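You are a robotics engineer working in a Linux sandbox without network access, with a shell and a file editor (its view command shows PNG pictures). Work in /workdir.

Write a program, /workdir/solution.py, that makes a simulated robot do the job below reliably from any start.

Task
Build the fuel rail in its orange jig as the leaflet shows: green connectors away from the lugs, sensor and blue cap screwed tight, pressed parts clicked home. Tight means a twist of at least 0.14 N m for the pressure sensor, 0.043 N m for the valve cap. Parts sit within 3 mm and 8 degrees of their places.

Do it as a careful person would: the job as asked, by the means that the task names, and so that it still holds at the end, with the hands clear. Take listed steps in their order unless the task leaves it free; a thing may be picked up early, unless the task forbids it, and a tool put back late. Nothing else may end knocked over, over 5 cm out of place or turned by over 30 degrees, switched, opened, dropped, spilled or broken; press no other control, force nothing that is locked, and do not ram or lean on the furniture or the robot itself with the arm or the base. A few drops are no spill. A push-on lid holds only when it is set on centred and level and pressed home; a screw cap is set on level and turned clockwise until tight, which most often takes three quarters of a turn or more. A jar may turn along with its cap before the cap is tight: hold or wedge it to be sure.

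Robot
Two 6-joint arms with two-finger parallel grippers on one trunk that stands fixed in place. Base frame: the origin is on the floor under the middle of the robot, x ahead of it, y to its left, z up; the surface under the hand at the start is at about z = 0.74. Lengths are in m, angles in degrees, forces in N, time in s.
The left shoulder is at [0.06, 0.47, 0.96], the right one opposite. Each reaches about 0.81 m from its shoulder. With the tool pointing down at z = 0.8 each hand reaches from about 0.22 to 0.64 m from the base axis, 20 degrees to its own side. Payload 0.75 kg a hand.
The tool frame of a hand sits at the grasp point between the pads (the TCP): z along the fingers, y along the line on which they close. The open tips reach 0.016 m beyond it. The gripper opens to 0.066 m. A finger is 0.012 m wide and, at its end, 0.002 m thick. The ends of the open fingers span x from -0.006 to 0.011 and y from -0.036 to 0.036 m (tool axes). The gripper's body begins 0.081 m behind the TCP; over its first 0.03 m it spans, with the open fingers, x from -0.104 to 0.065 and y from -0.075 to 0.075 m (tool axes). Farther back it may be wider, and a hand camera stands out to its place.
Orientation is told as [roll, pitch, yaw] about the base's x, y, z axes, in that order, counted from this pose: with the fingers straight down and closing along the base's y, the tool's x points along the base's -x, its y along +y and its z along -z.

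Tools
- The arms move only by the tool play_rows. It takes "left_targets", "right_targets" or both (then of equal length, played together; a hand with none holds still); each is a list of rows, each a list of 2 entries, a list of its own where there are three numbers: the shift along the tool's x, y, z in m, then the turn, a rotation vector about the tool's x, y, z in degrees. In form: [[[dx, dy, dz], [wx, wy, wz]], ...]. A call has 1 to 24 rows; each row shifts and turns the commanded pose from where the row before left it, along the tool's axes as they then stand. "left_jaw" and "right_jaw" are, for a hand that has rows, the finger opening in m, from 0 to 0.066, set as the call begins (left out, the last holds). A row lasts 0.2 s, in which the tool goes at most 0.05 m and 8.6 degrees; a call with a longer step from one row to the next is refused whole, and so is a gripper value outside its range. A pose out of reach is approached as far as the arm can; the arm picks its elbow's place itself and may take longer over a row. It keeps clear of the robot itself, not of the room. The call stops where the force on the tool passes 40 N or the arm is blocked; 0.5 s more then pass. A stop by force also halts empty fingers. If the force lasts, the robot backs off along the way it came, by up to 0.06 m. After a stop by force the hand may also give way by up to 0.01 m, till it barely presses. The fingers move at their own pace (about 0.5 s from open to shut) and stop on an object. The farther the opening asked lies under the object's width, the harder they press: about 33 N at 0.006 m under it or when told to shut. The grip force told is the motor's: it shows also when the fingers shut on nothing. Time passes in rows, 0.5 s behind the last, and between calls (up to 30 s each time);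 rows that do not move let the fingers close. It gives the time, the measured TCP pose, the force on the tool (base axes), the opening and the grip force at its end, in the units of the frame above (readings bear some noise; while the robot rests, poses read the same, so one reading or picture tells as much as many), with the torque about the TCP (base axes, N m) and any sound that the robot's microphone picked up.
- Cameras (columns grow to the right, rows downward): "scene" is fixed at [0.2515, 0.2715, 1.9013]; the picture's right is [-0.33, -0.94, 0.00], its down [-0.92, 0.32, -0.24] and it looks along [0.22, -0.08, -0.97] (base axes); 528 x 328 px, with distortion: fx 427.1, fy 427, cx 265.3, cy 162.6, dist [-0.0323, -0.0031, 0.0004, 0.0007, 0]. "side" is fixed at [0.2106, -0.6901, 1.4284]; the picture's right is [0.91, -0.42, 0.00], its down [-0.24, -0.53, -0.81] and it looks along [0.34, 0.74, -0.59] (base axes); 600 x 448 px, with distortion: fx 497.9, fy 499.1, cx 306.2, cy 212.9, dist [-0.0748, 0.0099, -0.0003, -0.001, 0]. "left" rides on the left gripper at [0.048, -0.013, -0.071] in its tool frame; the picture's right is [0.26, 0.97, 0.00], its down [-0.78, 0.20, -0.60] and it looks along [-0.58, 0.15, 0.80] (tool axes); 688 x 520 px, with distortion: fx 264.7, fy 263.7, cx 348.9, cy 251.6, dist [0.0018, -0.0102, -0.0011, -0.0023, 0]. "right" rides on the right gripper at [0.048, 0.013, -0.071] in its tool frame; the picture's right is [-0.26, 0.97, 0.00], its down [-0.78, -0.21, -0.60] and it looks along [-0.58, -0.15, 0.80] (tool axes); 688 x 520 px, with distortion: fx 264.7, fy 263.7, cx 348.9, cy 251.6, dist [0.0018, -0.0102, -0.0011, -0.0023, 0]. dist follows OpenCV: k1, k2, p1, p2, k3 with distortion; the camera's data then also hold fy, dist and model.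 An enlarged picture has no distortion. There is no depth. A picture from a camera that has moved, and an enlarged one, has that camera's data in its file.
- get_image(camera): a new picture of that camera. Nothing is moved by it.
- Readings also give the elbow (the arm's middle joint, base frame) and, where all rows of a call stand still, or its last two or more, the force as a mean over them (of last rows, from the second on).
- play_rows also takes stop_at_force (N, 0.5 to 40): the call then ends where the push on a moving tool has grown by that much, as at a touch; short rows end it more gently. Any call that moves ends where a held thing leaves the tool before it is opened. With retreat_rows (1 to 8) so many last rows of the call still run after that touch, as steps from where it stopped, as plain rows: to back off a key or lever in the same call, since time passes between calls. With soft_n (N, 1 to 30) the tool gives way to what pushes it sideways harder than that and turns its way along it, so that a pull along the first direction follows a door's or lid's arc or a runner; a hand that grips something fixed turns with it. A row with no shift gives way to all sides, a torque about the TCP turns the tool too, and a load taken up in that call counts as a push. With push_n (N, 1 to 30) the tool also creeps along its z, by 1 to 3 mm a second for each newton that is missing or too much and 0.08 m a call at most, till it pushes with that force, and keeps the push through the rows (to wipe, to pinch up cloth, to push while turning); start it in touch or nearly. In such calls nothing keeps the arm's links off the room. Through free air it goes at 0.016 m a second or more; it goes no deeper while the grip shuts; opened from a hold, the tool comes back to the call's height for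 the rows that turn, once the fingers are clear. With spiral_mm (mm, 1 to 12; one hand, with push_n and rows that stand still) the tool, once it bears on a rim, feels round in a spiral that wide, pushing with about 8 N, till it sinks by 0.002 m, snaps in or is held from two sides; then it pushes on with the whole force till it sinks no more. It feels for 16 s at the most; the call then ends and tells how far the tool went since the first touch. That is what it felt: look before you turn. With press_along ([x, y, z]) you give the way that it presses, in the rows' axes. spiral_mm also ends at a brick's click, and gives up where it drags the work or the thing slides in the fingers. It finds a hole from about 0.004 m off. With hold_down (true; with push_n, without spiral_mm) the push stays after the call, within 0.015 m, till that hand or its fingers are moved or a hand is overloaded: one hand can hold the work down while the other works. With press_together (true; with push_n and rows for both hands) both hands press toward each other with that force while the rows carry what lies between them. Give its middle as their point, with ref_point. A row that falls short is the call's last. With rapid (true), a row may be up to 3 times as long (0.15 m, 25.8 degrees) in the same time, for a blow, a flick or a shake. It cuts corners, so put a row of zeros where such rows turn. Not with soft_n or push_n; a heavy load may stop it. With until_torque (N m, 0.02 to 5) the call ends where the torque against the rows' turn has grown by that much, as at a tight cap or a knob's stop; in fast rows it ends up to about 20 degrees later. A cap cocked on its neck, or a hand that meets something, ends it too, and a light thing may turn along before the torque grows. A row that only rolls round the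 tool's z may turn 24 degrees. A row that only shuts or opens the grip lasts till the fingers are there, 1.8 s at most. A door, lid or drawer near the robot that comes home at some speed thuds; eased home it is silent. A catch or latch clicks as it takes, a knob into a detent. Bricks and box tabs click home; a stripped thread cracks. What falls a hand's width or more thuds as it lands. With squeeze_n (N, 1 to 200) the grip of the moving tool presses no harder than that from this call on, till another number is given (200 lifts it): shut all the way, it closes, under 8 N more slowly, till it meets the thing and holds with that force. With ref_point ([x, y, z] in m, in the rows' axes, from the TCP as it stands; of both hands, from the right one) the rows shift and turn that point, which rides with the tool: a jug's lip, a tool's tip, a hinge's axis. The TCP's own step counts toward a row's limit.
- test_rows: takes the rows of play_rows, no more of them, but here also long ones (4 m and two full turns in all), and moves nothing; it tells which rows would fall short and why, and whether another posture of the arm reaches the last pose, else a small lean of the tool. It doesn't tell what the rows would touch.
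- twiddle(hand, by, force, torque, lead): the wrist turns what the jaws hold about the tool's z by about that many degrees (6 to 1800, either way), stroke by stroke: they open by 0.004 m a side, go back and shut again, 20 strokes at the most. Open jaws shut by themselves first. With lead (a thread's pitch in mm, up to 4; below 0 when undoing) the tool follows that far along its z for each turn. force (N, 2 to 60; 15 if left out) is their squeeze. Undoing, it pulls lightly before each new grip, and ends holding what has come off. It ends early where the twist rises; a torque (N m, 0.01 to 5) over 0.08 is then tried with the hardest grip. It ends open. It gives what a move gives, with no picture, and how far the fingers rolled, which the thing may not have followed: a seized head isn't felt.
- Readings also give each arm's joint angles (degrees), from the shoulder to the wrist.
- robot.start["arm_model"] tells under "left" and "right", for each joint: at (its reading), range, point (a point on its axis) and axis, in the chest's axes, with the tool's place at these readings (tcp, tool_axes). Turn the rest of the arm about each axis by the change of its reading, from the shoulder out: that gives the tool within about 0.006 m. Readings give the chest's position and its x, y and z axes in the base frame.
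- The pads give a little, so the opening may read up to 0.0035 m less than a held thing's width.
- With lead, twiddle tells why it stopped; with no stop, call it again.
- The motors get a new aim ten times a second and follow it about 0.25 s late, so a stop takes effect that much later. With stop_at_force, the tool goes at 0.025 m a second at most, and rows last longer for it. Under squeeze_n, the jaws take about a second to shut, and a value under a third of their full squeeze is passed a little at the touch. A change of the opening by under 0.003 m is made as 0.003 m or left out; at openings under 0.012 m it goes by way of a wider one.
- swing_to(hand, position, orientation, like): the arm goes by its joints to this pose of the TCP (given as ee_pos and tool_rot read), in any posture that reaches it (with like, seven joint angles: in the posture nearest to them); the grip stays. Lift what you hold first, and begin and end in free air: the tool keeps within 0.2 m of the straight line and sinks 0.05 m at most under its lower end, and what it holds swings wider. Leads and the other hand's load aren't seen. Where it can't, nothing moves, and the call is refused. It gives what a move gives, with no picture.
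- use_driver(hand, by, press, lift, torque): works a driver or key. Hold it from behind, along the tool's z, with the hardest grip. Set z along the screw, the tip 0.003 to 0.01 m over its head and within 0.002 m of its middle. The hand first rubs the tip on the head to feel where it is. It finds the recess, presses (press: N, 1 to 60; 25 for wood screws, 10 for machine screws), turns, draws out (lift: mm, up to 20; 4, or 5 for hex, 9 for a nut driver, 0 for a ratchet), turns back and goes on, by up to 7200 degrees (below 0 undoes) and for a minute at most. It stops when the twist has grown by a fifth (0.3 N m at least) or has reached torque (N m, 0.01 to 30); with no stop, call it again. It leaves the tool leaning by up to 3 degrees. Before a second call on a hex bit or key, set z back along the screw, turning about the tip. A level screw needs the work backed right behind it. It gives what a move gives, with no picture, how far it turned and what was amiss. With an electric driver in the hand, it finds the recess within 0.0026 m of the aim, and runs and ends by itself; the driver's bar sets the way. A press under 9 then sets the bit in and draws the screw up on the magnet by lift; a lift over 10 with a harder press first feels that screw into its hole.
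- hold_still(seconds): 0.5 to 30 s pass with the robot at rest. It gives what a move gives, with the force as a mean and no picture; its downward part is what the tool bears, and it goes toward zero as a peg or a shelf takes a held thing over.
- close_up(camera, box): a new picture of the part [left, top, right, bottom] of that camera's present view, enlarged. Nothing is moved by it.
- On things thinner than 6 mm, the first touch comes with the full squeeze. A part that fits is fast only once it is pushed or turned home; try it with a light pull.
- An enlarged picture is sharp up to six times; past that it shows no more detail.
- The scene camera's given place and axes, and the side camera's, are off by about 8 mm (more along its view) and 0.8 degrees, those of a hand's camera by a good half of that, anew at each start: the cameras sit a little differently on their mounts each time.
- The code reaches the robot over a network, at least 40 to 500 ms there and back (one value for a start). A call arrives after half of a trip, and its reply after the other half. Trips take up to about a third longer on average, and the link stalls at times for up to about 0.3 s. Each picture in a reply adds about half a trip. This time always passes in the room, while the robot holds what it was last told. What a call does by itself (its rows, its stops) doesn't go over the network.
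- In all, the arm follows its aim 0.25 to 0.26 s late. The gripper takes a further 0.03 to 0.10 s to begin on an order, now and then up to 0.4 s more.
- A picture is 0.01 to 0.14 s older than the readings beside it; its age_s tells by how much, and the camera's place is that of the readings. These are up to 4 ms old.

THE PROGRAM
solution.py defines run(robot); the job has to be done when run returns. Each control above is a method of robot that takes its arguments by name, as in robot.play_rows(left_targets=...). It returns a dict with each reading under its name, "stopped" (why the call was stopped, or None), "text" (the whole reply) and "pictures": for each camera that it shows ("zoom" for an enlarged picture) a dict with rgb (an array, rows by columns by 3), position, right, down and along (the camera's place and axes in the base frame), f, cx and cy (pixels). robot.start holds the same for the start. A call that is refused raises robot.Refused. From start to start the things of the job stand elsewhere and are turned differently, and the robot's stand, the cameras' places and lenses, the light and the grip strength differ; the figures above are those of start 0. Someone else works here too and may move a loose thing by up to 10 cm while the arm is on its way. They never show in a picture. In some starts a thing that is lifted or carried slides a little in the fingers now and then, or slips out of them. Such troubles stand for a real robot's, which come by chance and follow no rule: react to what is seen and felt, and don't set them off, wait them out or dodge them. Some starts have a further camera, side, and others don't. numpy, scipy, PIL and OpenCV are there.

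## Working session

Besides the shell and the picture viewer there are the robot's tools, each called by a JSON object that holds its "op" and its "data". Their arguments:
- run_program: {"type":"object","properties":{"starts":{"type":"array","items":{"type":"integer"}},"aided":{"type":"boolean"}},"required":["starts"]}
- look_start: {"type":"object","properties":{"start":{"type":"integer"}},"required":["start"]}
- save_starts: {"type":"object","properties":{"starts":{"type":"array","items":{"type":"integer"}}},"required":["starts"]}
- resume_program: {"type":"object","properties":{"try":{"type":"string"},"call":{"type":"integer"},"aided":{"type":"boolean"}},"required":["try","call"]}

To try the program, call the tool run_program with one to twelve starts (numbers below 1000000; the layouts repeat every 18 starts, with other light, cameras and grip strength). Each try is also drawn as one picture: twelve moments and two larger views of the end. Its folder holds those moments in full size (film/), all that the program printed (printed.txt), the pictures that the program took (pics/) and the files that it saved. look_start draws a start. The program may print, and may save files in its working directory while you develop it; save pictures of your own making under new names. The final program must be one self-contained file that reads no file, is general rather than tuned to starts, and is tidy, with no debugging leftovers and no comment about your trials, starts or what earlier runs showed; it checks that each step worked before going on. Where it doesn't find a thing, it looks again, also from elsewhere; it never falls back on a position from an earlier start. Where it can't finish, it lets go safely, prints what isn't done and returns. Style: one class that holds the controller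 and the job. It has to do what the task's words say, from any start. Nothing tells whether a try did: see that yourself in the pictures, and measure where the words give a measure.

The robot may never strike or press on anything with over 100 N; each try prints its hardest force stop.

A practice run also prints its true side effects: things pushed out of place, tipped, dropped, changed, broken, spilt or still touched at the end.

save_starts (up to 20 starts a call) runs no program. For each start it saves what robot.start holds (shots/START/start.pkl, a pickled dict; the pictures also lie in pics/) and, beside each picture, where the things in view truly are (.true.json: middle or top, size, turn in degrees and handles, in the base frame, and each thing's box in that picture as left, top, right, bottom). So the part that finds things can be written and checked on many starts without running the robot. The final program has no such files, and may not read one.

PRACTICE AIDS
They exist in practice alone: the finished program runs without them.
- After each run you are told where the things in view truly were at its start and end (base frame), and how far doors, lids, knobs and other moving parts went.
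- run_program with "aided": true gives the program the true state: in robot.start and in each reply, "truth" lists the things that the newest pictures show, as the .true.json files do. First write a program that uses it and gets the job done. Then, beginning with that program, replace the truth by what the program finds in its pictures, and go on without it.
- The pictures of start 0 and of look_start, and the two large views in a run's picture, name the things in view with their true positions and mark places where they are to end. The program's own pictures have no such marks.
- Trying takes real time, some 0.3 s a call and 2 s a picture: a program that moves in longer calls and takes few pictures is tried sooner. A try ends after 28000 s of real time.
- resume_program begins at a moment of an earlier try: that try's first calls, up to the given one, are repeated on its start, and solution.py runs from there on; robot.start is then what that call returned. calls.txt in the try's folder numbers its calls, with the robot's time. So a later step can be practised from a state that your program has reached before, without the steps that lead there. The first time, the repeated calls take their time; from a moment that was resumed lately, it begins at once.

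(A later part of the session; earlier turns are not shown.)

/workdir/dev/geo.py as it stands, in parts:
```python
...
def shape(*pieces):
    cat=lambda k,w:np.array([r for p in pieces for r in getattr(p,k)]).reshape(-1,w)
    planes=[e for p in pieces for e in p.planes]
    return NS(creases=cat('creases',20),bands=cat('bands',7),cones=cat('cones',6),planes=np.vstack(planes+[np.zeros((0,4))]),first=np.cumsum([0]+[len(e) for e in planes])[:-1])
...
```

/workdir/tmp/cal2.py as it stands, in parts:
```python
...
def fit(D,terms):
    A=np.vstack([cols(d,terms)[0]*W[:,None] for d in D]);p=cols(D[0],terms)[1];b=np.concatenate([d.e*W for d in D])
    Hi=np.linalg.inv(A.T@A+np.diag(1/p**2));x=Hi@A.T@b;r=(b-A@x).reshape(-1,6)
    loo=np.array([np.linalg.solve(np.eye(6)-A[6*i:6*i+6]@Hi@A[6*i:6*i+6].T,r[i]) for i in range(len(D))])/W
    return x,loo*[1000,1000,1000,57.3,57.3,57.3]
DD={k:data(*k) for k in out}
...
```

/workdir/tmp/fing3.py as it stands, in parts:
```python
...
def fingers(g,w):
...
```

```bash
cd /workdir && cat > src/a_base.py <<'EOF'
"""Builds the fuel rail in its jig.

The hand cameras do all the seeing: drawings of the parts are fitted to the edges in their pictures.
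The jig serves as the gauge that both arms are calibrated against, and as the frame of the work:
x runs along the rail to the inlet, y towards the lugs, z up from the table.
Lengths are in mm, angles in radians unless named as degrees; a pose is a 4 x 4 matrix.
"""
from types import SimpleNamespace as Record

import cv2
import numpy as np
from scipy.spatial import ConvexHull
from scipy.spatial.transform import Rotation

DEG = np.pi / 180


# ---------------------------------------------------------------- poses

def unit(v):
    return v / np.maximum(np.linalg.norm(v, axis=-1, keepdims=True), 1e-12)


def shift(x=0.0, y=0.0, z=0.0):
    """A pure translation, or a stack of them."""
    offset = np.stack(np.broadcast_arrays(x, y, z), -1)
    pose = np.broadcast_to(np.eye(4), offset.shape[:-1] + (4, 4)).copy()
    pose[..., :3, 3] = offset
    return pose


def turn(axis, angle):
    """A rotation about axis 'x', 'y' or 'z', or a stack of them."""
    i, j = {'x': (1, 2), 'y': (2, 0), 'z': (0, 1)}[axis]
    pose = np.broadcast_to(np.eye(4), np.shape(angle) + (4, 4)).copy()
    pose[..., i, i] = pose[..., j, j] = np.cos(angle)
    pose[..., j, i] = np.sin(angle)
    pose[..., i, j] = -pose[..., j, i]
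    return pose


def frame(rotation, position):
    pose = np.eye(4)
    pose[:3, :3], pose[:3, 3] = rotation, position
    return pose


def inverse(pose):
    return np.linalg.inv(pose)


def nudge(step):
    """The pose that a shift and a rotation vector (six numbers) stand for."""
    return frame(Rotation.from_rotvec(step[3:]).as_matrix(), step[:3])


def difference(a, b):
    """The shift and rotation vector that lead from pose a to pose b, in the axes of a."""
    step = inverse(a) @ b
    return np.r_[step[:3, 3], Rotation.from_matrix(step[:3, :3]).as_rotvec()]


def carried(pose, points):
    return np.asarray(points) @ pose[:3, :3].T + pose[:3, 3]


def adjoint(pose):
    """Takes a small motion given in the frame `pose` to the frame that `pose` is given in."""
    rotation = pose[:3, :3]
    return np.block([[rotation, np.cross(pose[:3, 3], rotation.T).T], [np.zeros((3, 3)), rotation]])


def scatter(lengths, degrees):
    """The covariance of a pose with these standard deviations along and about its axes."""
    return np.diag(np.r_[np.broadcast_to(lengths, 3), np.broadcast_to(degrees, 3) * DEG] ** 2)


def slant(pose):
    """The angle between the z axis of a pose and the vertical."""
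    return np.arccos(np.clip(pose[..., 2, 2], -1, 1))


# ---------------------------------------------------------------- the arm

SIDES = {'left': -1.0, 'right': 1.0}
TABLE_HEIGHT = 740.0
UPPER_ARM, FOREARM, HAND = np.array([60.0, 0.0, 300.0]), 300.0, 199.7
CRANK = np.arctan2(UPPER_ARM[0], UPPER_ARM[2])
LEAST_BEND = 16 * DEG
JOINT_LIMITS = np.array([[-150, -60, 22, -150, 12, -168], [150, 67, 150, 150, 122, 168]]) * DEG
JOINT_STIFFNESS = np.array([150, 260, 380, 58, 130, 10]) * 1000.0
FINGERS_DOWN = np.diag([-1.0, 1.0, -1.0])


def links(side, q):
    """The frames of the six joints and of the tool, seen from the shoulder."""
    waist = turn('z', side * q[0])
    shoulder = waist @ turn('y', q[1])
    elbow = shoulder @ shift(*UPPER_ARM) @ turn('y', q[2])
    forearm = elbow @ shift(z=FOREARM) @ turn('z', side * q[3])
    wrist = forearm @ turn('y', q[4])
    flange = wrist @ turn('z', side * q[5])
    return np.array([waist, shoulder, elbow, forearm, wrist, flange, flange @ shift(z=HAND)])


def joint_axes(side, frames):
    return frames[np.arange(6), :3, [2, 1, 1, 2, 1, 2]] * np.array([side, 1, 1, side, 1, side])[:, None]


def jacobian(side, frames, point):
    """How a point that rides with the tool moves and turns with each joint."""
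    axes = joint_axes(side, frames)
    return np.vstack([np.cross(axes, point - frames[:6, :3, 3]).T, axes.T])


def weight_torques(side, q):
    """The torque, in N m, that the arm's own weight puts on each joint."""
    frames = links(side, q)
    axes, torques = joint_axes(side, frames), np.zeros(6)
    for link, mass, centre in ((1, 0.8, (42, 0, 210)), (2, 0.7, (0, 0, 150)), (5, 0.6, (-15, 0, 80))):
        levers = carried(frames[link], centre) - frames[:link + 1, :3, 3]
        torques[:link + 1] += (axes[:link + 1] * np.cross(levers, [0, 0, -0.00981 * mass])).sum(1)
    return torques


def joints_for(side, poses):
    """Joint angles for tool poses seen from the shoulder, and whether the arm is long enough."""
    wrist = poses[..., :3, 3] - HAND * poses[..., :3, 2]
    radius, upper = np.hypot(wrist[..., 0], wrist[..., 1]), np.linalg.norm(UPPER_ARM)
    cosine = (radius ** 2 + wrist[..., 2] ** 2 - upper ** 2 - FOREARM ** 2) / (2 * upper * FOREARM)
    bend = np.arccos(np.clip(cosine, -1, np.cos(LEAST_BEND)))
    rise = np.arctan2(radius, wrist[..., 2]) - np.arctan2(FOREARM * np.sin(bend), upper + FOREARM * np.cos(bend))
    heading = np.arctan2(wrist[..., 1], wrist[..., 0])
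    rest = turn('y', -rise - bend) @ turn('z', -heading) @ poses
    q = [side * heading, rise - CRANK, bend + CRANK, side * np.arctan2(rest[..., 1, 2], rest[..., 0, 2]),
         slant(rest), side * np.arctan2(rest[..., 2, 1], -rest[..., 2, 0])]
    return np.stack(q, -1), cosine <= np.cos(LEAST_BEND)
EOF
cat > src/b_shapes.py <<'EOF'


# ---------------------------------------------------------------- drawings

METAL, PALE, BLACK, ORANGE, RED, AMBER, YELLOW, BRASS, GREEN, BLUE = range(10)
BACKDROP = -1


def solid(corners, paint, step=3.0, foot=False):
    """A convex piece. Each crease sample holds: point, tangent, and for both faces normal, way in and paint."""
    corners = np.array(corners, float)
    hull = ConvexHull(corners)
    normals, middles = hull.equations[:, :3], corners[hull.simplices].mean(1)
    creases = []
    for a, neighbours in enumerate(hull.neighbors):
        for k, b in enumerate(neighbours):
            start, end = corners[np.delete(hull.simplices[a], k)]
            on_floor = max(start[2], end[2]) < corners[:, 2].min() + 1e-6
            if b < a or normals[a] @ normals[b] > 0.999 or (on_floor and not foot):
                continue
            count, tangent = round(np.linalg.norm(end - start) / step), unit(end - start)
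            ways = [unit(way - tangent * (way @ tangent)) for way in middles[[a, b]] - start]
            creases += [np.r_[start + (i + 0.5) / count * (end - start), tangent, normals[a], normals[b],
                              ways[0], ways[1], paint, paint] for i in range(count)]
    planes = np.unique(hull.equations.round(6), axis=0)
    return Record(creases=creases, bands=[], cones=[], planes=[planes], hulls=[corners])


def turned(profile, x=0.0, y=0.0, step=2.0, opaque=True):
    """A round piece from its profile of (radius, height[, paint from here on]), drawn up the outside."""
    knots = np.array([knot[:2] for knot in profile], float)
    paints = []
    for knot in profile:
        paints.append(knot[2] if len(knot) > 2 else paints[-1])
    ways = unit(np.diff(knots, axis=0))
    creases, bands, cones, hulls = [], [], [], []
    for k in range(1, len(knots) - 1):
        (radius, z), before, after = knots[k], ways[k - 1], ways[k]
        count = max(10, int(2 * np.pi * radius / step))
        for angle in (np.arange(count) + 0.37 * k) * 2 * np.pi / count:
            c, s = np.cos(angle), np.sin(angle)
            flat = np.array([(before[1], -before[0]), (after[1], -after[0]), -before, after])
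            creases.append(np.r_[x + radius * c, y + radius * s, z, -s, c, 0,
                                 (flat[:, [0, 0, 1]] * [c, s, 1]).ravel(), paints[k - 1], paints[k]])
    around = np.arange(12) * np.pi / 6
    for low, high, way, paint in zip(knots, knots[1:], ways, paints):
        count = int(np.linalg.norm(high - low) / step * 1.5 + 0.3) if way[1] > 0.3 else 0
        bands += [np.r_[x, y, low + (i + 0.5) / count * (high - low), way, paint] for i in range(count)]
        cones.append(np.r_[x, y, low, high - low])
        if way[1] > 0.3:
            hulls.append(np.vstack([np.c_[x + r * np.cos(around), y + r * np.sin(around), np.full(12, z)]
                                    for r, z in (low, high)]))
    return Record(creases=creases, bands=bands, cones=cones * opaque, planes=[], hulls=hulls * opaque)


def bulk(corners):
    """A piece that is only in the way; its edges aren't looked for."""
    return Record(creases=[], bands=[], cones=[], planes=[], hulls=[np.array(corners, float)])


def block(x0, x1, y0, y1, z0, z1, chamfer=0.0):
    corners = []
    for x, dx in ((x0, chamfer), (x1, -chamfer)):
        for y, dy in ((y0, chamfer), (y1, -chamfer)):
            corners += [(u, v, z) for u, v in ((x + dx, y), (x, y + dy)) for z in (z0, z1 - chamfer)]
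            corners.append((x + dx, y + dy, z1))
    return np.unique(corners, axis=0)


def plate(x, y, half_x, half_y, radius, z0, z1):
    return [(x + sx * (half_x - radius + radius * np.cos(a)), y + sy * (half_y - radius + radius * np.sin(a)), z)
            for sx in (1, -1) for sy in (1, -1) for a in np.arange(4) * np.pi / 6 for z in (z0, z1)]


def hexagon(x, y, flats, z0, z1, phase=0.0):
    return [(x + flats / 3 ** 0.5 * np.cos(a), y + flats / 3 ** 0.5 * np.sin(a), z)
            for a in np.arange(6) * np.pi / 3 + phase for z in (z0, z1)]


def drawing(*pieces):
    """Pieces joined to one drawing."""
    def stack(name, width):
        return np.array([row for piece in pieces for row in getattr(piece, name)]).reshape(-1, width)

    planes = [group for piece in pieces for group in piece.planes]
    hulls = [hull for piece in pieces for hull in piece.hulls]
    corners = np.vstack(hulls)
    middle = (corners.min(0) + corners.max(0)) / 2
    return Record(creases=stack('creases', 20), bands=stack('bands', 7), cones=stack('cones', 6),
                  planes=np.vstack(planes + [np.zeros((0, 4))]), firsts=np.cumsum([0] + list(map(len, planes)))[:-1],
                  hulls=hulls, corners=corners, middle=middle, radius=np.linalg.norm(corners - middle, axis=1).max())


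def hidden(shape, points, eye):
    """Which points the drawing hides from the eye."""
    sight, covered = eye - points, np.zeros(len(points), bool)
    if len(shape.planes):
        slope = sight @ shape.planes[:, :3].T
        entering = slope < -1e-9
        crossing = -(points @ shape.planes[:, :3].T + shape.planes[:, 3]) / np.where(abs(slope) < 1e-9, 1e-9, slope)
        enter = np.maximum.reduceat(np.where(entering, crossing, 0), shape.firsts, 1)
        leave = np.minimum.reduceat(np.where(entering, 1, crossing), shape.firsts, 1)
        covered |= (np.maximum(enter, 0) < np.minimum(leave, 1)).any(1)
    if len(shape.cones):
        x, y, r, z, dr, dz = shape.cones.T
        climb = np.where(abs(sight[:, 2:]) < 1e-4, 1e-4, sight[:, 2:])
        t0, dt = (z - points[:, 2:]) / climb, dz / climb
        ax, ay = points[:, :1] + t0 * sight[:, :1] - x, points[:, 1:2] + t0 * sight[:, 1:2] - y
        bx, by = dt * sight[:, :1], dt * sight[:, 1:2]
        a, b = bx * bx + by * by - dr * dr + 1e-12, ax * bx + ay * by - r * dr
        square = b * b - a * (ax * ax + ay * ay - r * r)
        for sign in (1, -1):
            s = (sign * np.sqrt(np.maximum(square, 0)) - b) / a
            covered |= ((square > 0) & (s >= 0) & (s <= 1) & (t0 + s * dt > 0) & (t0 + s * dt < 1)).any(1)
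    return covered


def outline(shape, eye):
    """The edges facing the eye, as rows of point, tangent, way across, outward way, paint before and after."""
    c = shape.creases
    sight = unit(eye - c[:, :3])
    first, second = (c[:, 6:9] * sight).sum(1) > 0.02, (c[:, 9:12] * sight).sum(1) > 0.02
    across = c[:, 15:18] * second[:, None] - c[:, 12:15] * first[:, None]
    across[second & ~first] *= -1
    rows = [np.c_[c[:, :6], across, unit(c[:, 6:9] + c[:, 9:12]), np.where(first, c[:, 18], c[:, 19]),
                  np.where(first & second, c[:, 19], BACKDROP)][first | second]]
    x, y, r, z, dr, dz, paint = shape.bands.T
    grazing = (r - dr / dz * (z - eye[2])) / np.maximum(np.hypot(eye[0] - x, eye[1] - y), 1e-6)
    for sign in (1, -1):
        angle = np.arctan2(eye[1] - y, eye[0] - x) + sign * np.arccos(np.clip(grazing, -1, 1))
        cos, sin = np.cos(angle), np.sin(angle)
        normal = np.c_[dz * cos, dz * sin, -dr]
        rows.append(np.c_[x + r * cos, y + r * sin, z, dr * cos, dr * sin, dz, normal, normal,
                          paint, np.full(len(x), BACKDROP)][abs(grazing) < 0.97])
    return np.vstack(rows)


# ---------------------------------------------------------------- the things of the job

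RAIL_SEAT = shift(z=26.0)
HOLDER_X, HOLDER_Y, HOLDER_TOP = 290.0, 65.0, 20.0
HOLDER_HOLES = [(side * HOLDER_X, HOLDER_Y + (k - 1.5) * 58, radius)
                for side, radii in ((-1, [7.1] * 4), (1, [6.6, 6.2, 5.5, 5.5])) for k, radius in enumerate(radii)]
CUPS = (-139.5, -46.5, 46.5, 139.5)
ORANGE_BLOCKS = [(-18, 18, -22, 22)] + [box for s in (1, -1) for box in (
    (93 * s - 14, 93 * s + 14, -12, 41), (165 * s - 18, 165 * s + 18, -22, 22))]


def fixture_drawing():
    """The jig and the two strips of holes beside it."""
    pieces = [solid(plate(0, 9, 215, 49, 6, 0, 8), PALE, 8)]
    pieces += [solid(block(*box, 8, 26, 2.7), ORANGE, 5, foot=True) for box in ORANGE_BLOCKS]
    for s in (1, -1):
        cheek = ((12.5, 26), (22, 26), (22, 39), (15.5, 39), (12.5, 34.2))
        pieces += [solid([(165 * s + x, side * y, z) for x in (-12, 12) for y, z in cheek], ORANGE, 4)
                   for side in (1, -1)]
        stop = ((190.5, 8), (200, 8), (200, 39), (193.5, 39), (190.5, 34.2))
        pieces.append(solid([(s * x, y, z) for y in (-14, 14) for x, z in stop], ORANGE, 4, foot=True))
        pieces.append(solid(plate(s * HOLDER_X, HOLDER_Y, 26, 122, 7, 0, 6), PALE, 9))
        pieces.append(solid(plate(s * HOLDER_X, HOLDER_Y, 15, 102.6, 1.5, 6, HOLDER_TOP), PALE, 9))
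        pieces += [bulk(hexagon(206.5 * s, 9 + y, 10, 8, 13)) for y in (-40, 40)]
        pieces += [bulk(hexagon(s * HOLDER_X + x, HOLDER_Y + y, 10, 6, 11)) for x in (-17, 17) for y in (-112, 112)]
    pieces += [turned([(r + 1, HOLDER_TOP, PALE), (r, HOLDER_TOP), (r - 0.1, HOLDER_TOP - 1)], x, y, opaque=False)
               for x, y, r in HOLDER_HOLES]
    return drawing(*pieces)


def rail_drawing():
    def boss(x, radius, top, mouth, bore):
        return turned([(radius + 1, 18, METAL), (radius, 18), (radius, top - 0.6), (radius - 0.6, top),
                       (mouth, top), (bore, top - mouth + bore), (bore, 18)], x, step=2.5)

    pieces = [solid(block(-190, 190, -12, 12, 0, 18, 2.8), METAL, 5)]
    pieces += [boss(x, 10.1, 32, 8.5, 6.9) for x in CUPS] + [boss(0, 11, 28, 7.4, 6.1), boss(93, 9.4, 28, 7.2, 5.8)]
    for x in (-93, 93):
        pieces.append(solid(plate(x, 22, 12, 17, 3, 0, 10), METAL))
        pieces.append(turned([(6.2, 10, METAL), (5.2, 10), (5.1, 9)], x, 25, opaque=False))
    pieces.append(turned([(4, 18, METAL), (4, 41.2), (5.2, 42.4), (4, 43.6), (4, 56.5), (3, 58), (0, 58)], 179))
    pieces.append(solid(hexagon(-93, 0, 13, 18, 27, 30 * DEG), BRASS, foot=True))
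    pieces.append(turned([(3.9, 27, BRASS), (3.9, 35.2), (3.1, 36), (0, 36)], -93))
    return drawing(*pieces)


def injector_drawing():
    """O-ring end at the origin, connector towards -y."""
    connector = carried(shift(z=33.5) @ turn('x', 114 * DEG), block(-6.2, 6.2, -5.7, 5.7, 5.5, 27.3))
    body = [(0, 0, METAL), (4.8, 0), (6.6, 2), (6.6, 3.5, BLUE), (6.6, 5.4, METAL), (6.6, 11, BLACK), (8.3, 11),
            (8.3, 45), (7.8, 45, METAL), (7.8, 55), (4.7, 55), (4.7, 77), (3.7, 78), (0, 78)]
    return drawing(turned(body), solid(connector, GREEN, 2, foot=True))


def sensor_drawing():
    top = [(8, 18, BRASS), (8, 20), (10.4, 20), (10.4, 26), (9.4, 27), (8.3, 27, BLACK), (8.3, 44), (7.3, 45), (0, 45)]
    return drawing(turned([(0, 0, BRASS), (5.5, 0), (5.5, 9.4)]),
                   solid(hexagon(0, 0, 24, 9.4, 18), BRASS, 2, foot=True), turned(top))


def cap_drawing(radius, height, paint):
    return drawing(turned([(0, 0, paint), (radius, 0), (radius, height - 0.9), (radius - 0.9, height), (0, height)],
                          step=1.5))


FIXTURE = fixture_drawing()
DRAWINGS = {
    'rail': rail_drawing(),
    'injector': injector_drawing(),
    'sensor': sensor_drawing(),
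    'damper': drawing(turned([(0, 0, METAL), (5.3, 0), (5.3, 10), (11, 10), (15.8, 13), (15.8, 26), (11.7, 32),
                              (0, 32)])),
    'bush': drawing(turned([(0, 0, BLACK), (3.6, 0), (4.8, 1.2), (4.8, 8), (8.7, 8), (8.7, 22), (0, 22)], step=1.5)),
    'ring': drawing(turned([(5.2, 1, AMBER), (5.2, 0), (10.5, 0), (10.5, 9.4), (9.9, 10), (6.3, 10), (5.2, 8.9),
                            (5.2, 1)], step=1.5)),
    'nozzle cap': cap_drawing(7.3, 18, YELLOW),
    'inlet cap': cap_drawing(7.4, 17.5, RED),
    'valve cap': cap_drawing(7.1, 15.5, BLUE),
}

# Sections of a finger in the tool frame: z, x from, x to, inner face beyond half the opening, thickness.
FINGER = np.array([(15.8, -1.5, 8.5, 0.1, 1.6), (-24.6, -15.7, 16.4, 3.9, 15.6), (-45, -27, 28, 5, 23),
                   (-66, -31, 31, 5, 23)])
TIP, PAD_X = FINGER[0, 0], 3.5
HAND_BLOCKS = [(-42, 42, -75, 75, -125, -72), (-104, -30, -26, 26, -135, -81), (30, 66, -28, 28, -95, -62),
               (-36, 36, -36, 36, -235, -120)]


def finger_corners(side, opening, sections=FINGER):
    return np.array([(x, side * (opening / 2 + inner + depth), z) for z, x0, x1, inner, thickness in sections
                     for x in (x0, x1) for depth in (0, thickness)])


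def fingertip_drawing(opening):
    """The front part of both fingers, with the window in their inner faces."""
    pieces = []
    for side in (1, -1):
        pieces.append(solid(finger_corners(side, opening, FINGER[:2]), BLACK, 1.0))
        apex = np.array([3.0, side * (opening / 2 + 2.1), -5.7])
        window = []
        for x in (6.8, -6.1):
            way = np.array([x, side * (opening / 2 + 3.85), -24.6]) - apex
            window += [np.r_[apex + t * way, unit(way), 0, -side, 0, 0, -side, 0, -1, 0, 0, 1, 0, 0, BLACK, BLACK]
                       for t in np.linspace(0.05, 0.95, 18)]
        pieces.append(Record(creases=window, bands=[], cones=[], planes=[], hulls=[]))
    return drawing(*pieces)


def skin(x0, x1, y0, y1, z0, z1, step):
    """Points on the faces of a box."""
    grid = np.stack(np.meshgrid(*[np.linspace(a, b, int(np.ceil((b - a) / step)) + 1)
                                  for a, b in ((x0, x1), (y0, y1), (z0, z1))]), -1).reshape(-1, 3)
    return grid[((grid == (x0, y0, z0)) | (grid == (x1, y1, z1))).any(1)]


def finger_skin():
    """Points on the finger at +y of a shut hand."""
    layers = []
    for z in np.r_[np.arange(TIP, -10, -2.5), np.arange(-12, -67, -6)]:
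        x0, x1, inner, thickness = [np.interp(-z, -FINGER[:, 0], column) for column in FINGER.T[1:]]
        layers.append(skin(x0, x1, inner, inner + thickness, z, z, 4 if z > -10 else 8))
    return np.vstack(layers)


FINGER_SKIN = finger_skin()
HAND_SKIN = np.vstack([skin(*box, 16) for box in HAND_BLOCKS])
EOF
cat > src/c_vision.py <<'EOF'


# ---------------------------------------------------------------- seeing

PAINT_HUES = np.array([0, 0, 0, 40, 29, 60, 83, 75, 174, 238]) * DEG
PAINT_DEPTHS = np.array([1, 1, 1, 0.98, 1.25, 1.16, 1.3, 0.78, 0.75, 0.76])


def project(view, points):
    """Pixels of points that are given in the camera's frame."""
    return points[..., :2] / np.maximum(points[..., 2:], 2.0) * view.focal + view.centre


def rays(view, pixels):
    """The directions in the world that these pixels look along."""
    flat = (np.asarray(pixels) - view.centre) / view.focal
    return np.concatenate([flat, np.ones_like(flat[..., :1])], -1) @ view.pose[:3, :3].T


def on_level(view, pixels, height):
    """Where these pixels' rays meet a level."""
    way, eye = rays(view, pixels), view.pose[:3, 3]
    return eye + way * ((height - eye[2]) / np.minimum(way[..., 2:], -1e-3))


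def fill(image, pixels, value):
    corners = cv2.convexHull(np.clip(pixels * 8, -1e6, 1e6).round().astype(np.int32))
    cv2.fillConvexPoly(image, corners, value, shift=3)


def in_sight(view, points):
    """The pixels of points given in the camera's frame, and whether these are in the picture and past the fingers."""
    pixels = project(view, points)
    whole = np.clip(pixels.round(), 0, np.array(view.masked.shape[::-1]) - 1).astype(int)
    return pixels, (points[..., 2] > 20) & (view.masked[whole[..., 1], whole[..., 0]] == 0)


def tones_of(rgb, grey):
    """Log brightness and two log colour ratios, all zero for the table's grey."""
    logs = cv2.log(cv2.GaussianBlur(rgb.astype(np.float32), (0, 0), 0.8) * np.float32(128 / grey) + 8)
    mix = np.float32([[1 / 3, 1 / 3, 1 / 3, -np.log(136)], [1, -1, 0, 0], [0.5, 0.5, -1, 0]])
    return cv2.transform(logs, mix)


def likeness(tones, paint, width=12 * DEG):
    """How well tones agree with a paint, from 0 to 1."""
    light, a, b = np.moveaxis(tones, -1, 0)
    depth = np.hypot(a, b) + 1e-6
    agreement = (a * np.cos(PAINT_HUES[paint]) + b * np.sin(PAINT_HUES[paint])) / depth
    coloured = np.exp((agreement - 1) / width ** 2) * np.clip(depth / PAINT_DEPTHS[paint] / 0.3 - 1, 0, 1)
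    plain = np.clip((0.5 - depth) / 0.2, 0, 1)
    return np.where(paint > BLACK, coloured, np.where(paint == BLACK, plain * np.clip(-light / 0.3 - 0.7, 0, 1), plain))


def edges(view, shape, pose, blockers=()):
    """The edges of a drawing that the picture can show, where the (drawing, pose) blockers let it."""
    to_camera = inverse(view.pose) @ pose
    eye = inverse(to_camera)[:3, 3]
    rows = outline(shape, eye)
    rows = rows[in_sight(view, carried(to_camera, rows[:, :3]))[1]]
    rows = rows[~hidden(shape, rows[:, :3] + 0.25 * rows[:, 9:12], eye)]
    for other, other_pose in blockers:
        to_other = inverse(other_pose) @ pose
        points, other_eye = carried(to_other, rows[:, :3] + 0.8 * unit(eye - rows[:, :3])), carried(to_other, eye)
        near = np.linalg.norm(np.cross(other.middle - other_eye, unit(points - other_eye)), axis=1) < other.radius
        if near.any():
            near[near] = hidden(other, points[near], other_eye)
            rows = rows[~near]
    return rows


def trace(view, rows, pose):
    """Pixels of edge rows, the way across each, and how fast it moves that way with the drawing's pose."""
    to_camera = inverse(view.pose) @ pose
    rotation, points = to_camera[:3, :3], carried(to_camera, rows[:, :3])
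    pixels = project(view, points)
    along = unit(project(view, points + 0.05 * rows[:, 3:6] @ rotation.T) - pixels)
    across = along[:, ::-1] * [1, -1]
    way = ((project(view, points + 0.05 * rows[:, 6:9] @ rotation.T) - pixels) * across).sum(1)
    across *= np.where(way < 0, -1, 1)[:, None]
    pull = np.c_[across, -(across * points[:, :2]).sum(1) / points[:, 2]] * (view.focal / points[:, 2:]) @ rotation
    return pixels, across, np.c_[pull, np.cross(rows[:, :3], pull)]


def misses(view, rows, pixels, across, width):
    """How far the picture's edge lies from each drawn one, and how sure it is that there is one."""
    steps = np.arange(-int(3 * width) - 5, int(3 * width) + 6)
    profile = 0
    for aside in (-2, 0, 2):
        at = pixels[:, None] + across[:, None] * steps[:, None] + aside * across[:, None, ::-1] * [1, -1]
        profile = profile + cv2.remap(view.tones, at.astype(np.float32), None, cv2.INTER_LINEAR,
                                      borderMode=cv2.BORDER_REPLICATE) / 3
    tints = np.exp(profile[..., :1] * 0.5) * profile * [0, 0.7, 0.7] + np.exp(profile[..., :1] * 0.5) * [2, 0, 0]
    slope = np.linalg.norm(tints[:, 2:] - tints[:, :-2], axis=2)[:, 1:-1] / 2
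    before, here, after = slope[:, :-2], slope[:, 1:-1], slope[:, 2:]
    peak = (here >= before) & (here > after)
    offsets = steps[3:-3] + np.where(peak, 0.5 * (before - after) / np.minimum(before - 2 * here + after, -1e-9), 0)
    inner, outer = rows[:, 12:13].astype(int), rows[:, 13:14].astype(int)
    beyond = np.where(outer == BACKDROP, 1 - 0.8 * (inner > BLACK) * likeness(profile[:, 6:], inner),
                      0.1 + 0.9 * likeness(profile[:, 6:], outer))
    darker = np.where((inner == BLACK) & (outer == BACKDROP) & (profile[:, :-6, 0] > profile[:, 6:, 0]), 0.3, 1)
    strength = peak * here ** 2 / (here ** 2 + 0.018 ** 2) * (0.1 + 0.9 * likeness(profile[:, :-6], inner))
    weights = strength * beyond * darker * np.exp(-0.5 * (offsets / width) ** 2)
    total = weights.sum(1)
    return (weights * offsets).sum(1) / (total + 1e-9), total / (total + 0.15)


def refine(views, shape, pose, doubt, widths=(3, 2, 1.5, 1, 1), blockers=(), expected=None):
    """Moves a drawing onto its edges in the views; `doubt` is the covariance of the expected pose at its middle."""
    expected = pose if expected is None else expected
    to_middle = adjoint(shift(*-shape.middle))
    belief = to_middle.T @ np.linalg.inv(doubt) @ to_middle
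    seen, evidence, support = [], np.zeros((6, 6)), [np.zeros(1)]
    for k, width in enumerate(widths):
        if k % 3 == 0:
            seen = [(view, edges(view, shape, pose, blockers)) for view in views]
            seen = [(view, rows) for view, rows in seen if len(rows) > 5]
        evidence, pull, support = np.zeros((6, 6)), belief @ difference(pose, expected), [np.zeros(1)]
        for view, rows in seen:
            pixels, across, slopes = trace(view, rows, pose)
            offsets, sure = misses(view, rows, pixels, across, width)
            weighted = slopes.T * sure / (2 * width) ** 2
            evidence += weighted @ slopes
            pull += weighted @ offsets
            support.append(sure[rows[:, 12] != rows[:, 13]])
        pose = pose @ nudge(np.linalg.solve(evidence + belief, pull))
    support, stray = np.concatenate(support), difference(pose, expected)
    return Record(pose=pose, score=support.mean(), count=len(support), evidence=evidence,
                  stray=np.sqrt(stray @ belief @ stray))


def edge_distances(tones):
    """For eight directions, each pixel's distance to the nearest edge that is crossed in that direction."""
    gx, gy = cv2.Sobel(tones, -1, 1, 0), cv2.Sobel(tones, -1, 0, 1)
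    best = ((gx * gx + gy * gy) * np.float32([1, 0.4, 0.4])).argmax(2)[..., None]
    gx, gy = np.take_along_axis(gx, best, 2)[..., 0], np.take_along_axis(gy, best, 2)[..., 0]
    lines = cv2.Canny((gx * 1000).astype(np.int16), (gy * 1000).astype(np.int16), 110, 180, L2gradient=True) > 0
    direction = np.arctan2(gy, gx) * 8 / np.pi
    return np.stack([cv2.distanceTransform(np.uint8(~(lines & (abs((direction - k + 4) % 8 - 4) < 0.9))),
                                           cv2.DIST_L2, 3) for k in range(8)])


def direction_bins(across):
    return np.round(np.arctan2(across[:, 1], across[:, 0]) * 8 / np.pi).astype(int) % 8


def search(view, shape, pose, doubt, rng, blockers=()):
    """Finds a drawing that may lie many pixels off, by breeding the poses whose outline comes nearest to edges."""
    rows = edges(view, shape, pose, blockers)
    rows = rows[rows[:, 12] != rows[:, 13]]
    rows = rows[::max(1, len(rows) // 150)]
    if len(rows) < 20:
        return pose
    if not hasattr(view, 'distances'):
        view.distances = edge_distances(view.tones)
    pixels, across, _ = trace(view, rows, pose)
    root = adjoint(shift(*shape.middle)) @ np.linalg.cholesky(doubt)
    slopes = np.stack([project(view, carried(inverse(view.pose) @ pose @ nudge(1e-3 * step), rows[:, :3])) - pixels
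                       for step in root.T]) * 1e3
    reach = max(np.sqrt((slopes ** 2).sum((0, 2)).mean()), 4.0)
    bins, last = direction_bins(across), np.array(view.masked.shape[::-1]) - 1
    trials = rng.normal(size=(2000, 6))
    for cap in np.geomspace(min(reach, 25), 3, 3 + int(2 * np.log2(reach / 3))):
        at = np.clip(pixels + np.tensordot(trials, slopes, 1) + 0.5, 0, last).astype(int)
        cost = np.minimum(view.distances[bins, at[..., 1], at[..., 0]], cap).mean(1) / cap
        best = trials[np.argsort(cost + 0.002 * (trials ** 2).sum(1))[:40]]
        trials = np.vstack([best, best[rng.integers(0, 20, 500)] +
                            0.6 * rng.multivariate_normal(np.zeros(6), np.cov(best.T), 500)])
    return pose @ nudge(root @ trials[0])


def plan_view(view, image, height, corner, size, cell):
    """A picture redrawn from above as if all of it lay at one height, and which cells it shows."""
    x, y = np.meshgrid(corner[0] + cell * np.arange(size[0]), corner[1] + cell * np.arange(size[1]))
    points = carried(inverse(view.pose), np.stack([x, y, np.full(x.shape, height)], -1))
    pixels, shown = in_sight(view, points)
    return cv2.remap(image, pixels.astype(np.float32), None, cv2.INTER_LINEAR), shown


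def jig_guess(view):
    """The level pose at which the jig's blocks best cover what is orange in the picture, and how well."""
    cell, half = 4.0, 56
    corner = view.pose[:2, 3] - 640
    orange = np.float32(likeness(view.tones, ORANGE, 9 * DEG))
    orange, shown = plan_view(view, orange, 22.0, corner, (320, 320), cell)
    orange = cv2.GaussianBlur(np.float32(orange * shown), (0, 0), 1.5)
    best = Record(score=0.0, pose=None)
    for yaw in np.arange(0, 360, 4) * DEG:
        pattern = np.zeros((2 * half + 1, 2 * half + 1), np.float32)
        for box in ORANGE_BLOCKS + [(190, 200, -14, 14), (-200, -190, -14, 14)]:
            fill(pattern, carried(turn('z', yaw), block(*box, 0, 1))[:, :2] / cell + half, 1.0)
        _, score, _, at = cv2.minMaxLoc(cv2.matchTemplate(orange, pattern / pattern.sum(), cv2.TM_CCORR))
        if score > best.score:
            best = Record(score=score, pose=shift(*(corner + (np.array(at) + half) * cell)) @ turn('z', yaw))
    return best
EOF
```

```text
(no output)
```

```bash
cd /workdir && python3 - <<'EOF'
import sys;sys.path.insert(0,'/workdir/tmp')
from cal2 import *
for terms in (['off','toolR','toolT'],['off','toolR','toolT','base'],['off','toolR','toolT','base','flex'],['off','toolR','toolT','base','flex','lash'],['off','toolR','toolT','base','flex','glash'],['off','toolR','toolT','base','flex','sin']):
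    print(np.sqrt(np.mean(np.vstack([fit(D,terms)[1] for D in DD.values()])**2,0)),terms)
EOF
```

```text
[0.46 0.51 0.65 0.13 0.14 0.07] ['off', 'toolR', 'toolT']
[0.39 0.41 0.45 0.1  0.12 0.06] ['off', 'toolR', 'toolT', 'base']
[0.4  0.4  0.45 0.09 0.12 0.06] ['off', 'toolR', 'toolT', 'base', 'flex']
[0.39 0.41 0.42 0.1  0.12 0.06] ['off', 'toolR', 'toolT', 'base', 'flex', 'lash']
[0.4  0.41 0.45 0.09 0.12 0.06] ['off', 'toolR', 'toolT', 'base', 'flex', 'glash']
[0.38 0.4  0.46 0.1  0.12 0.06] ['off', 'toolR', 'toolT', 'base', 'flex', 'sin']
```

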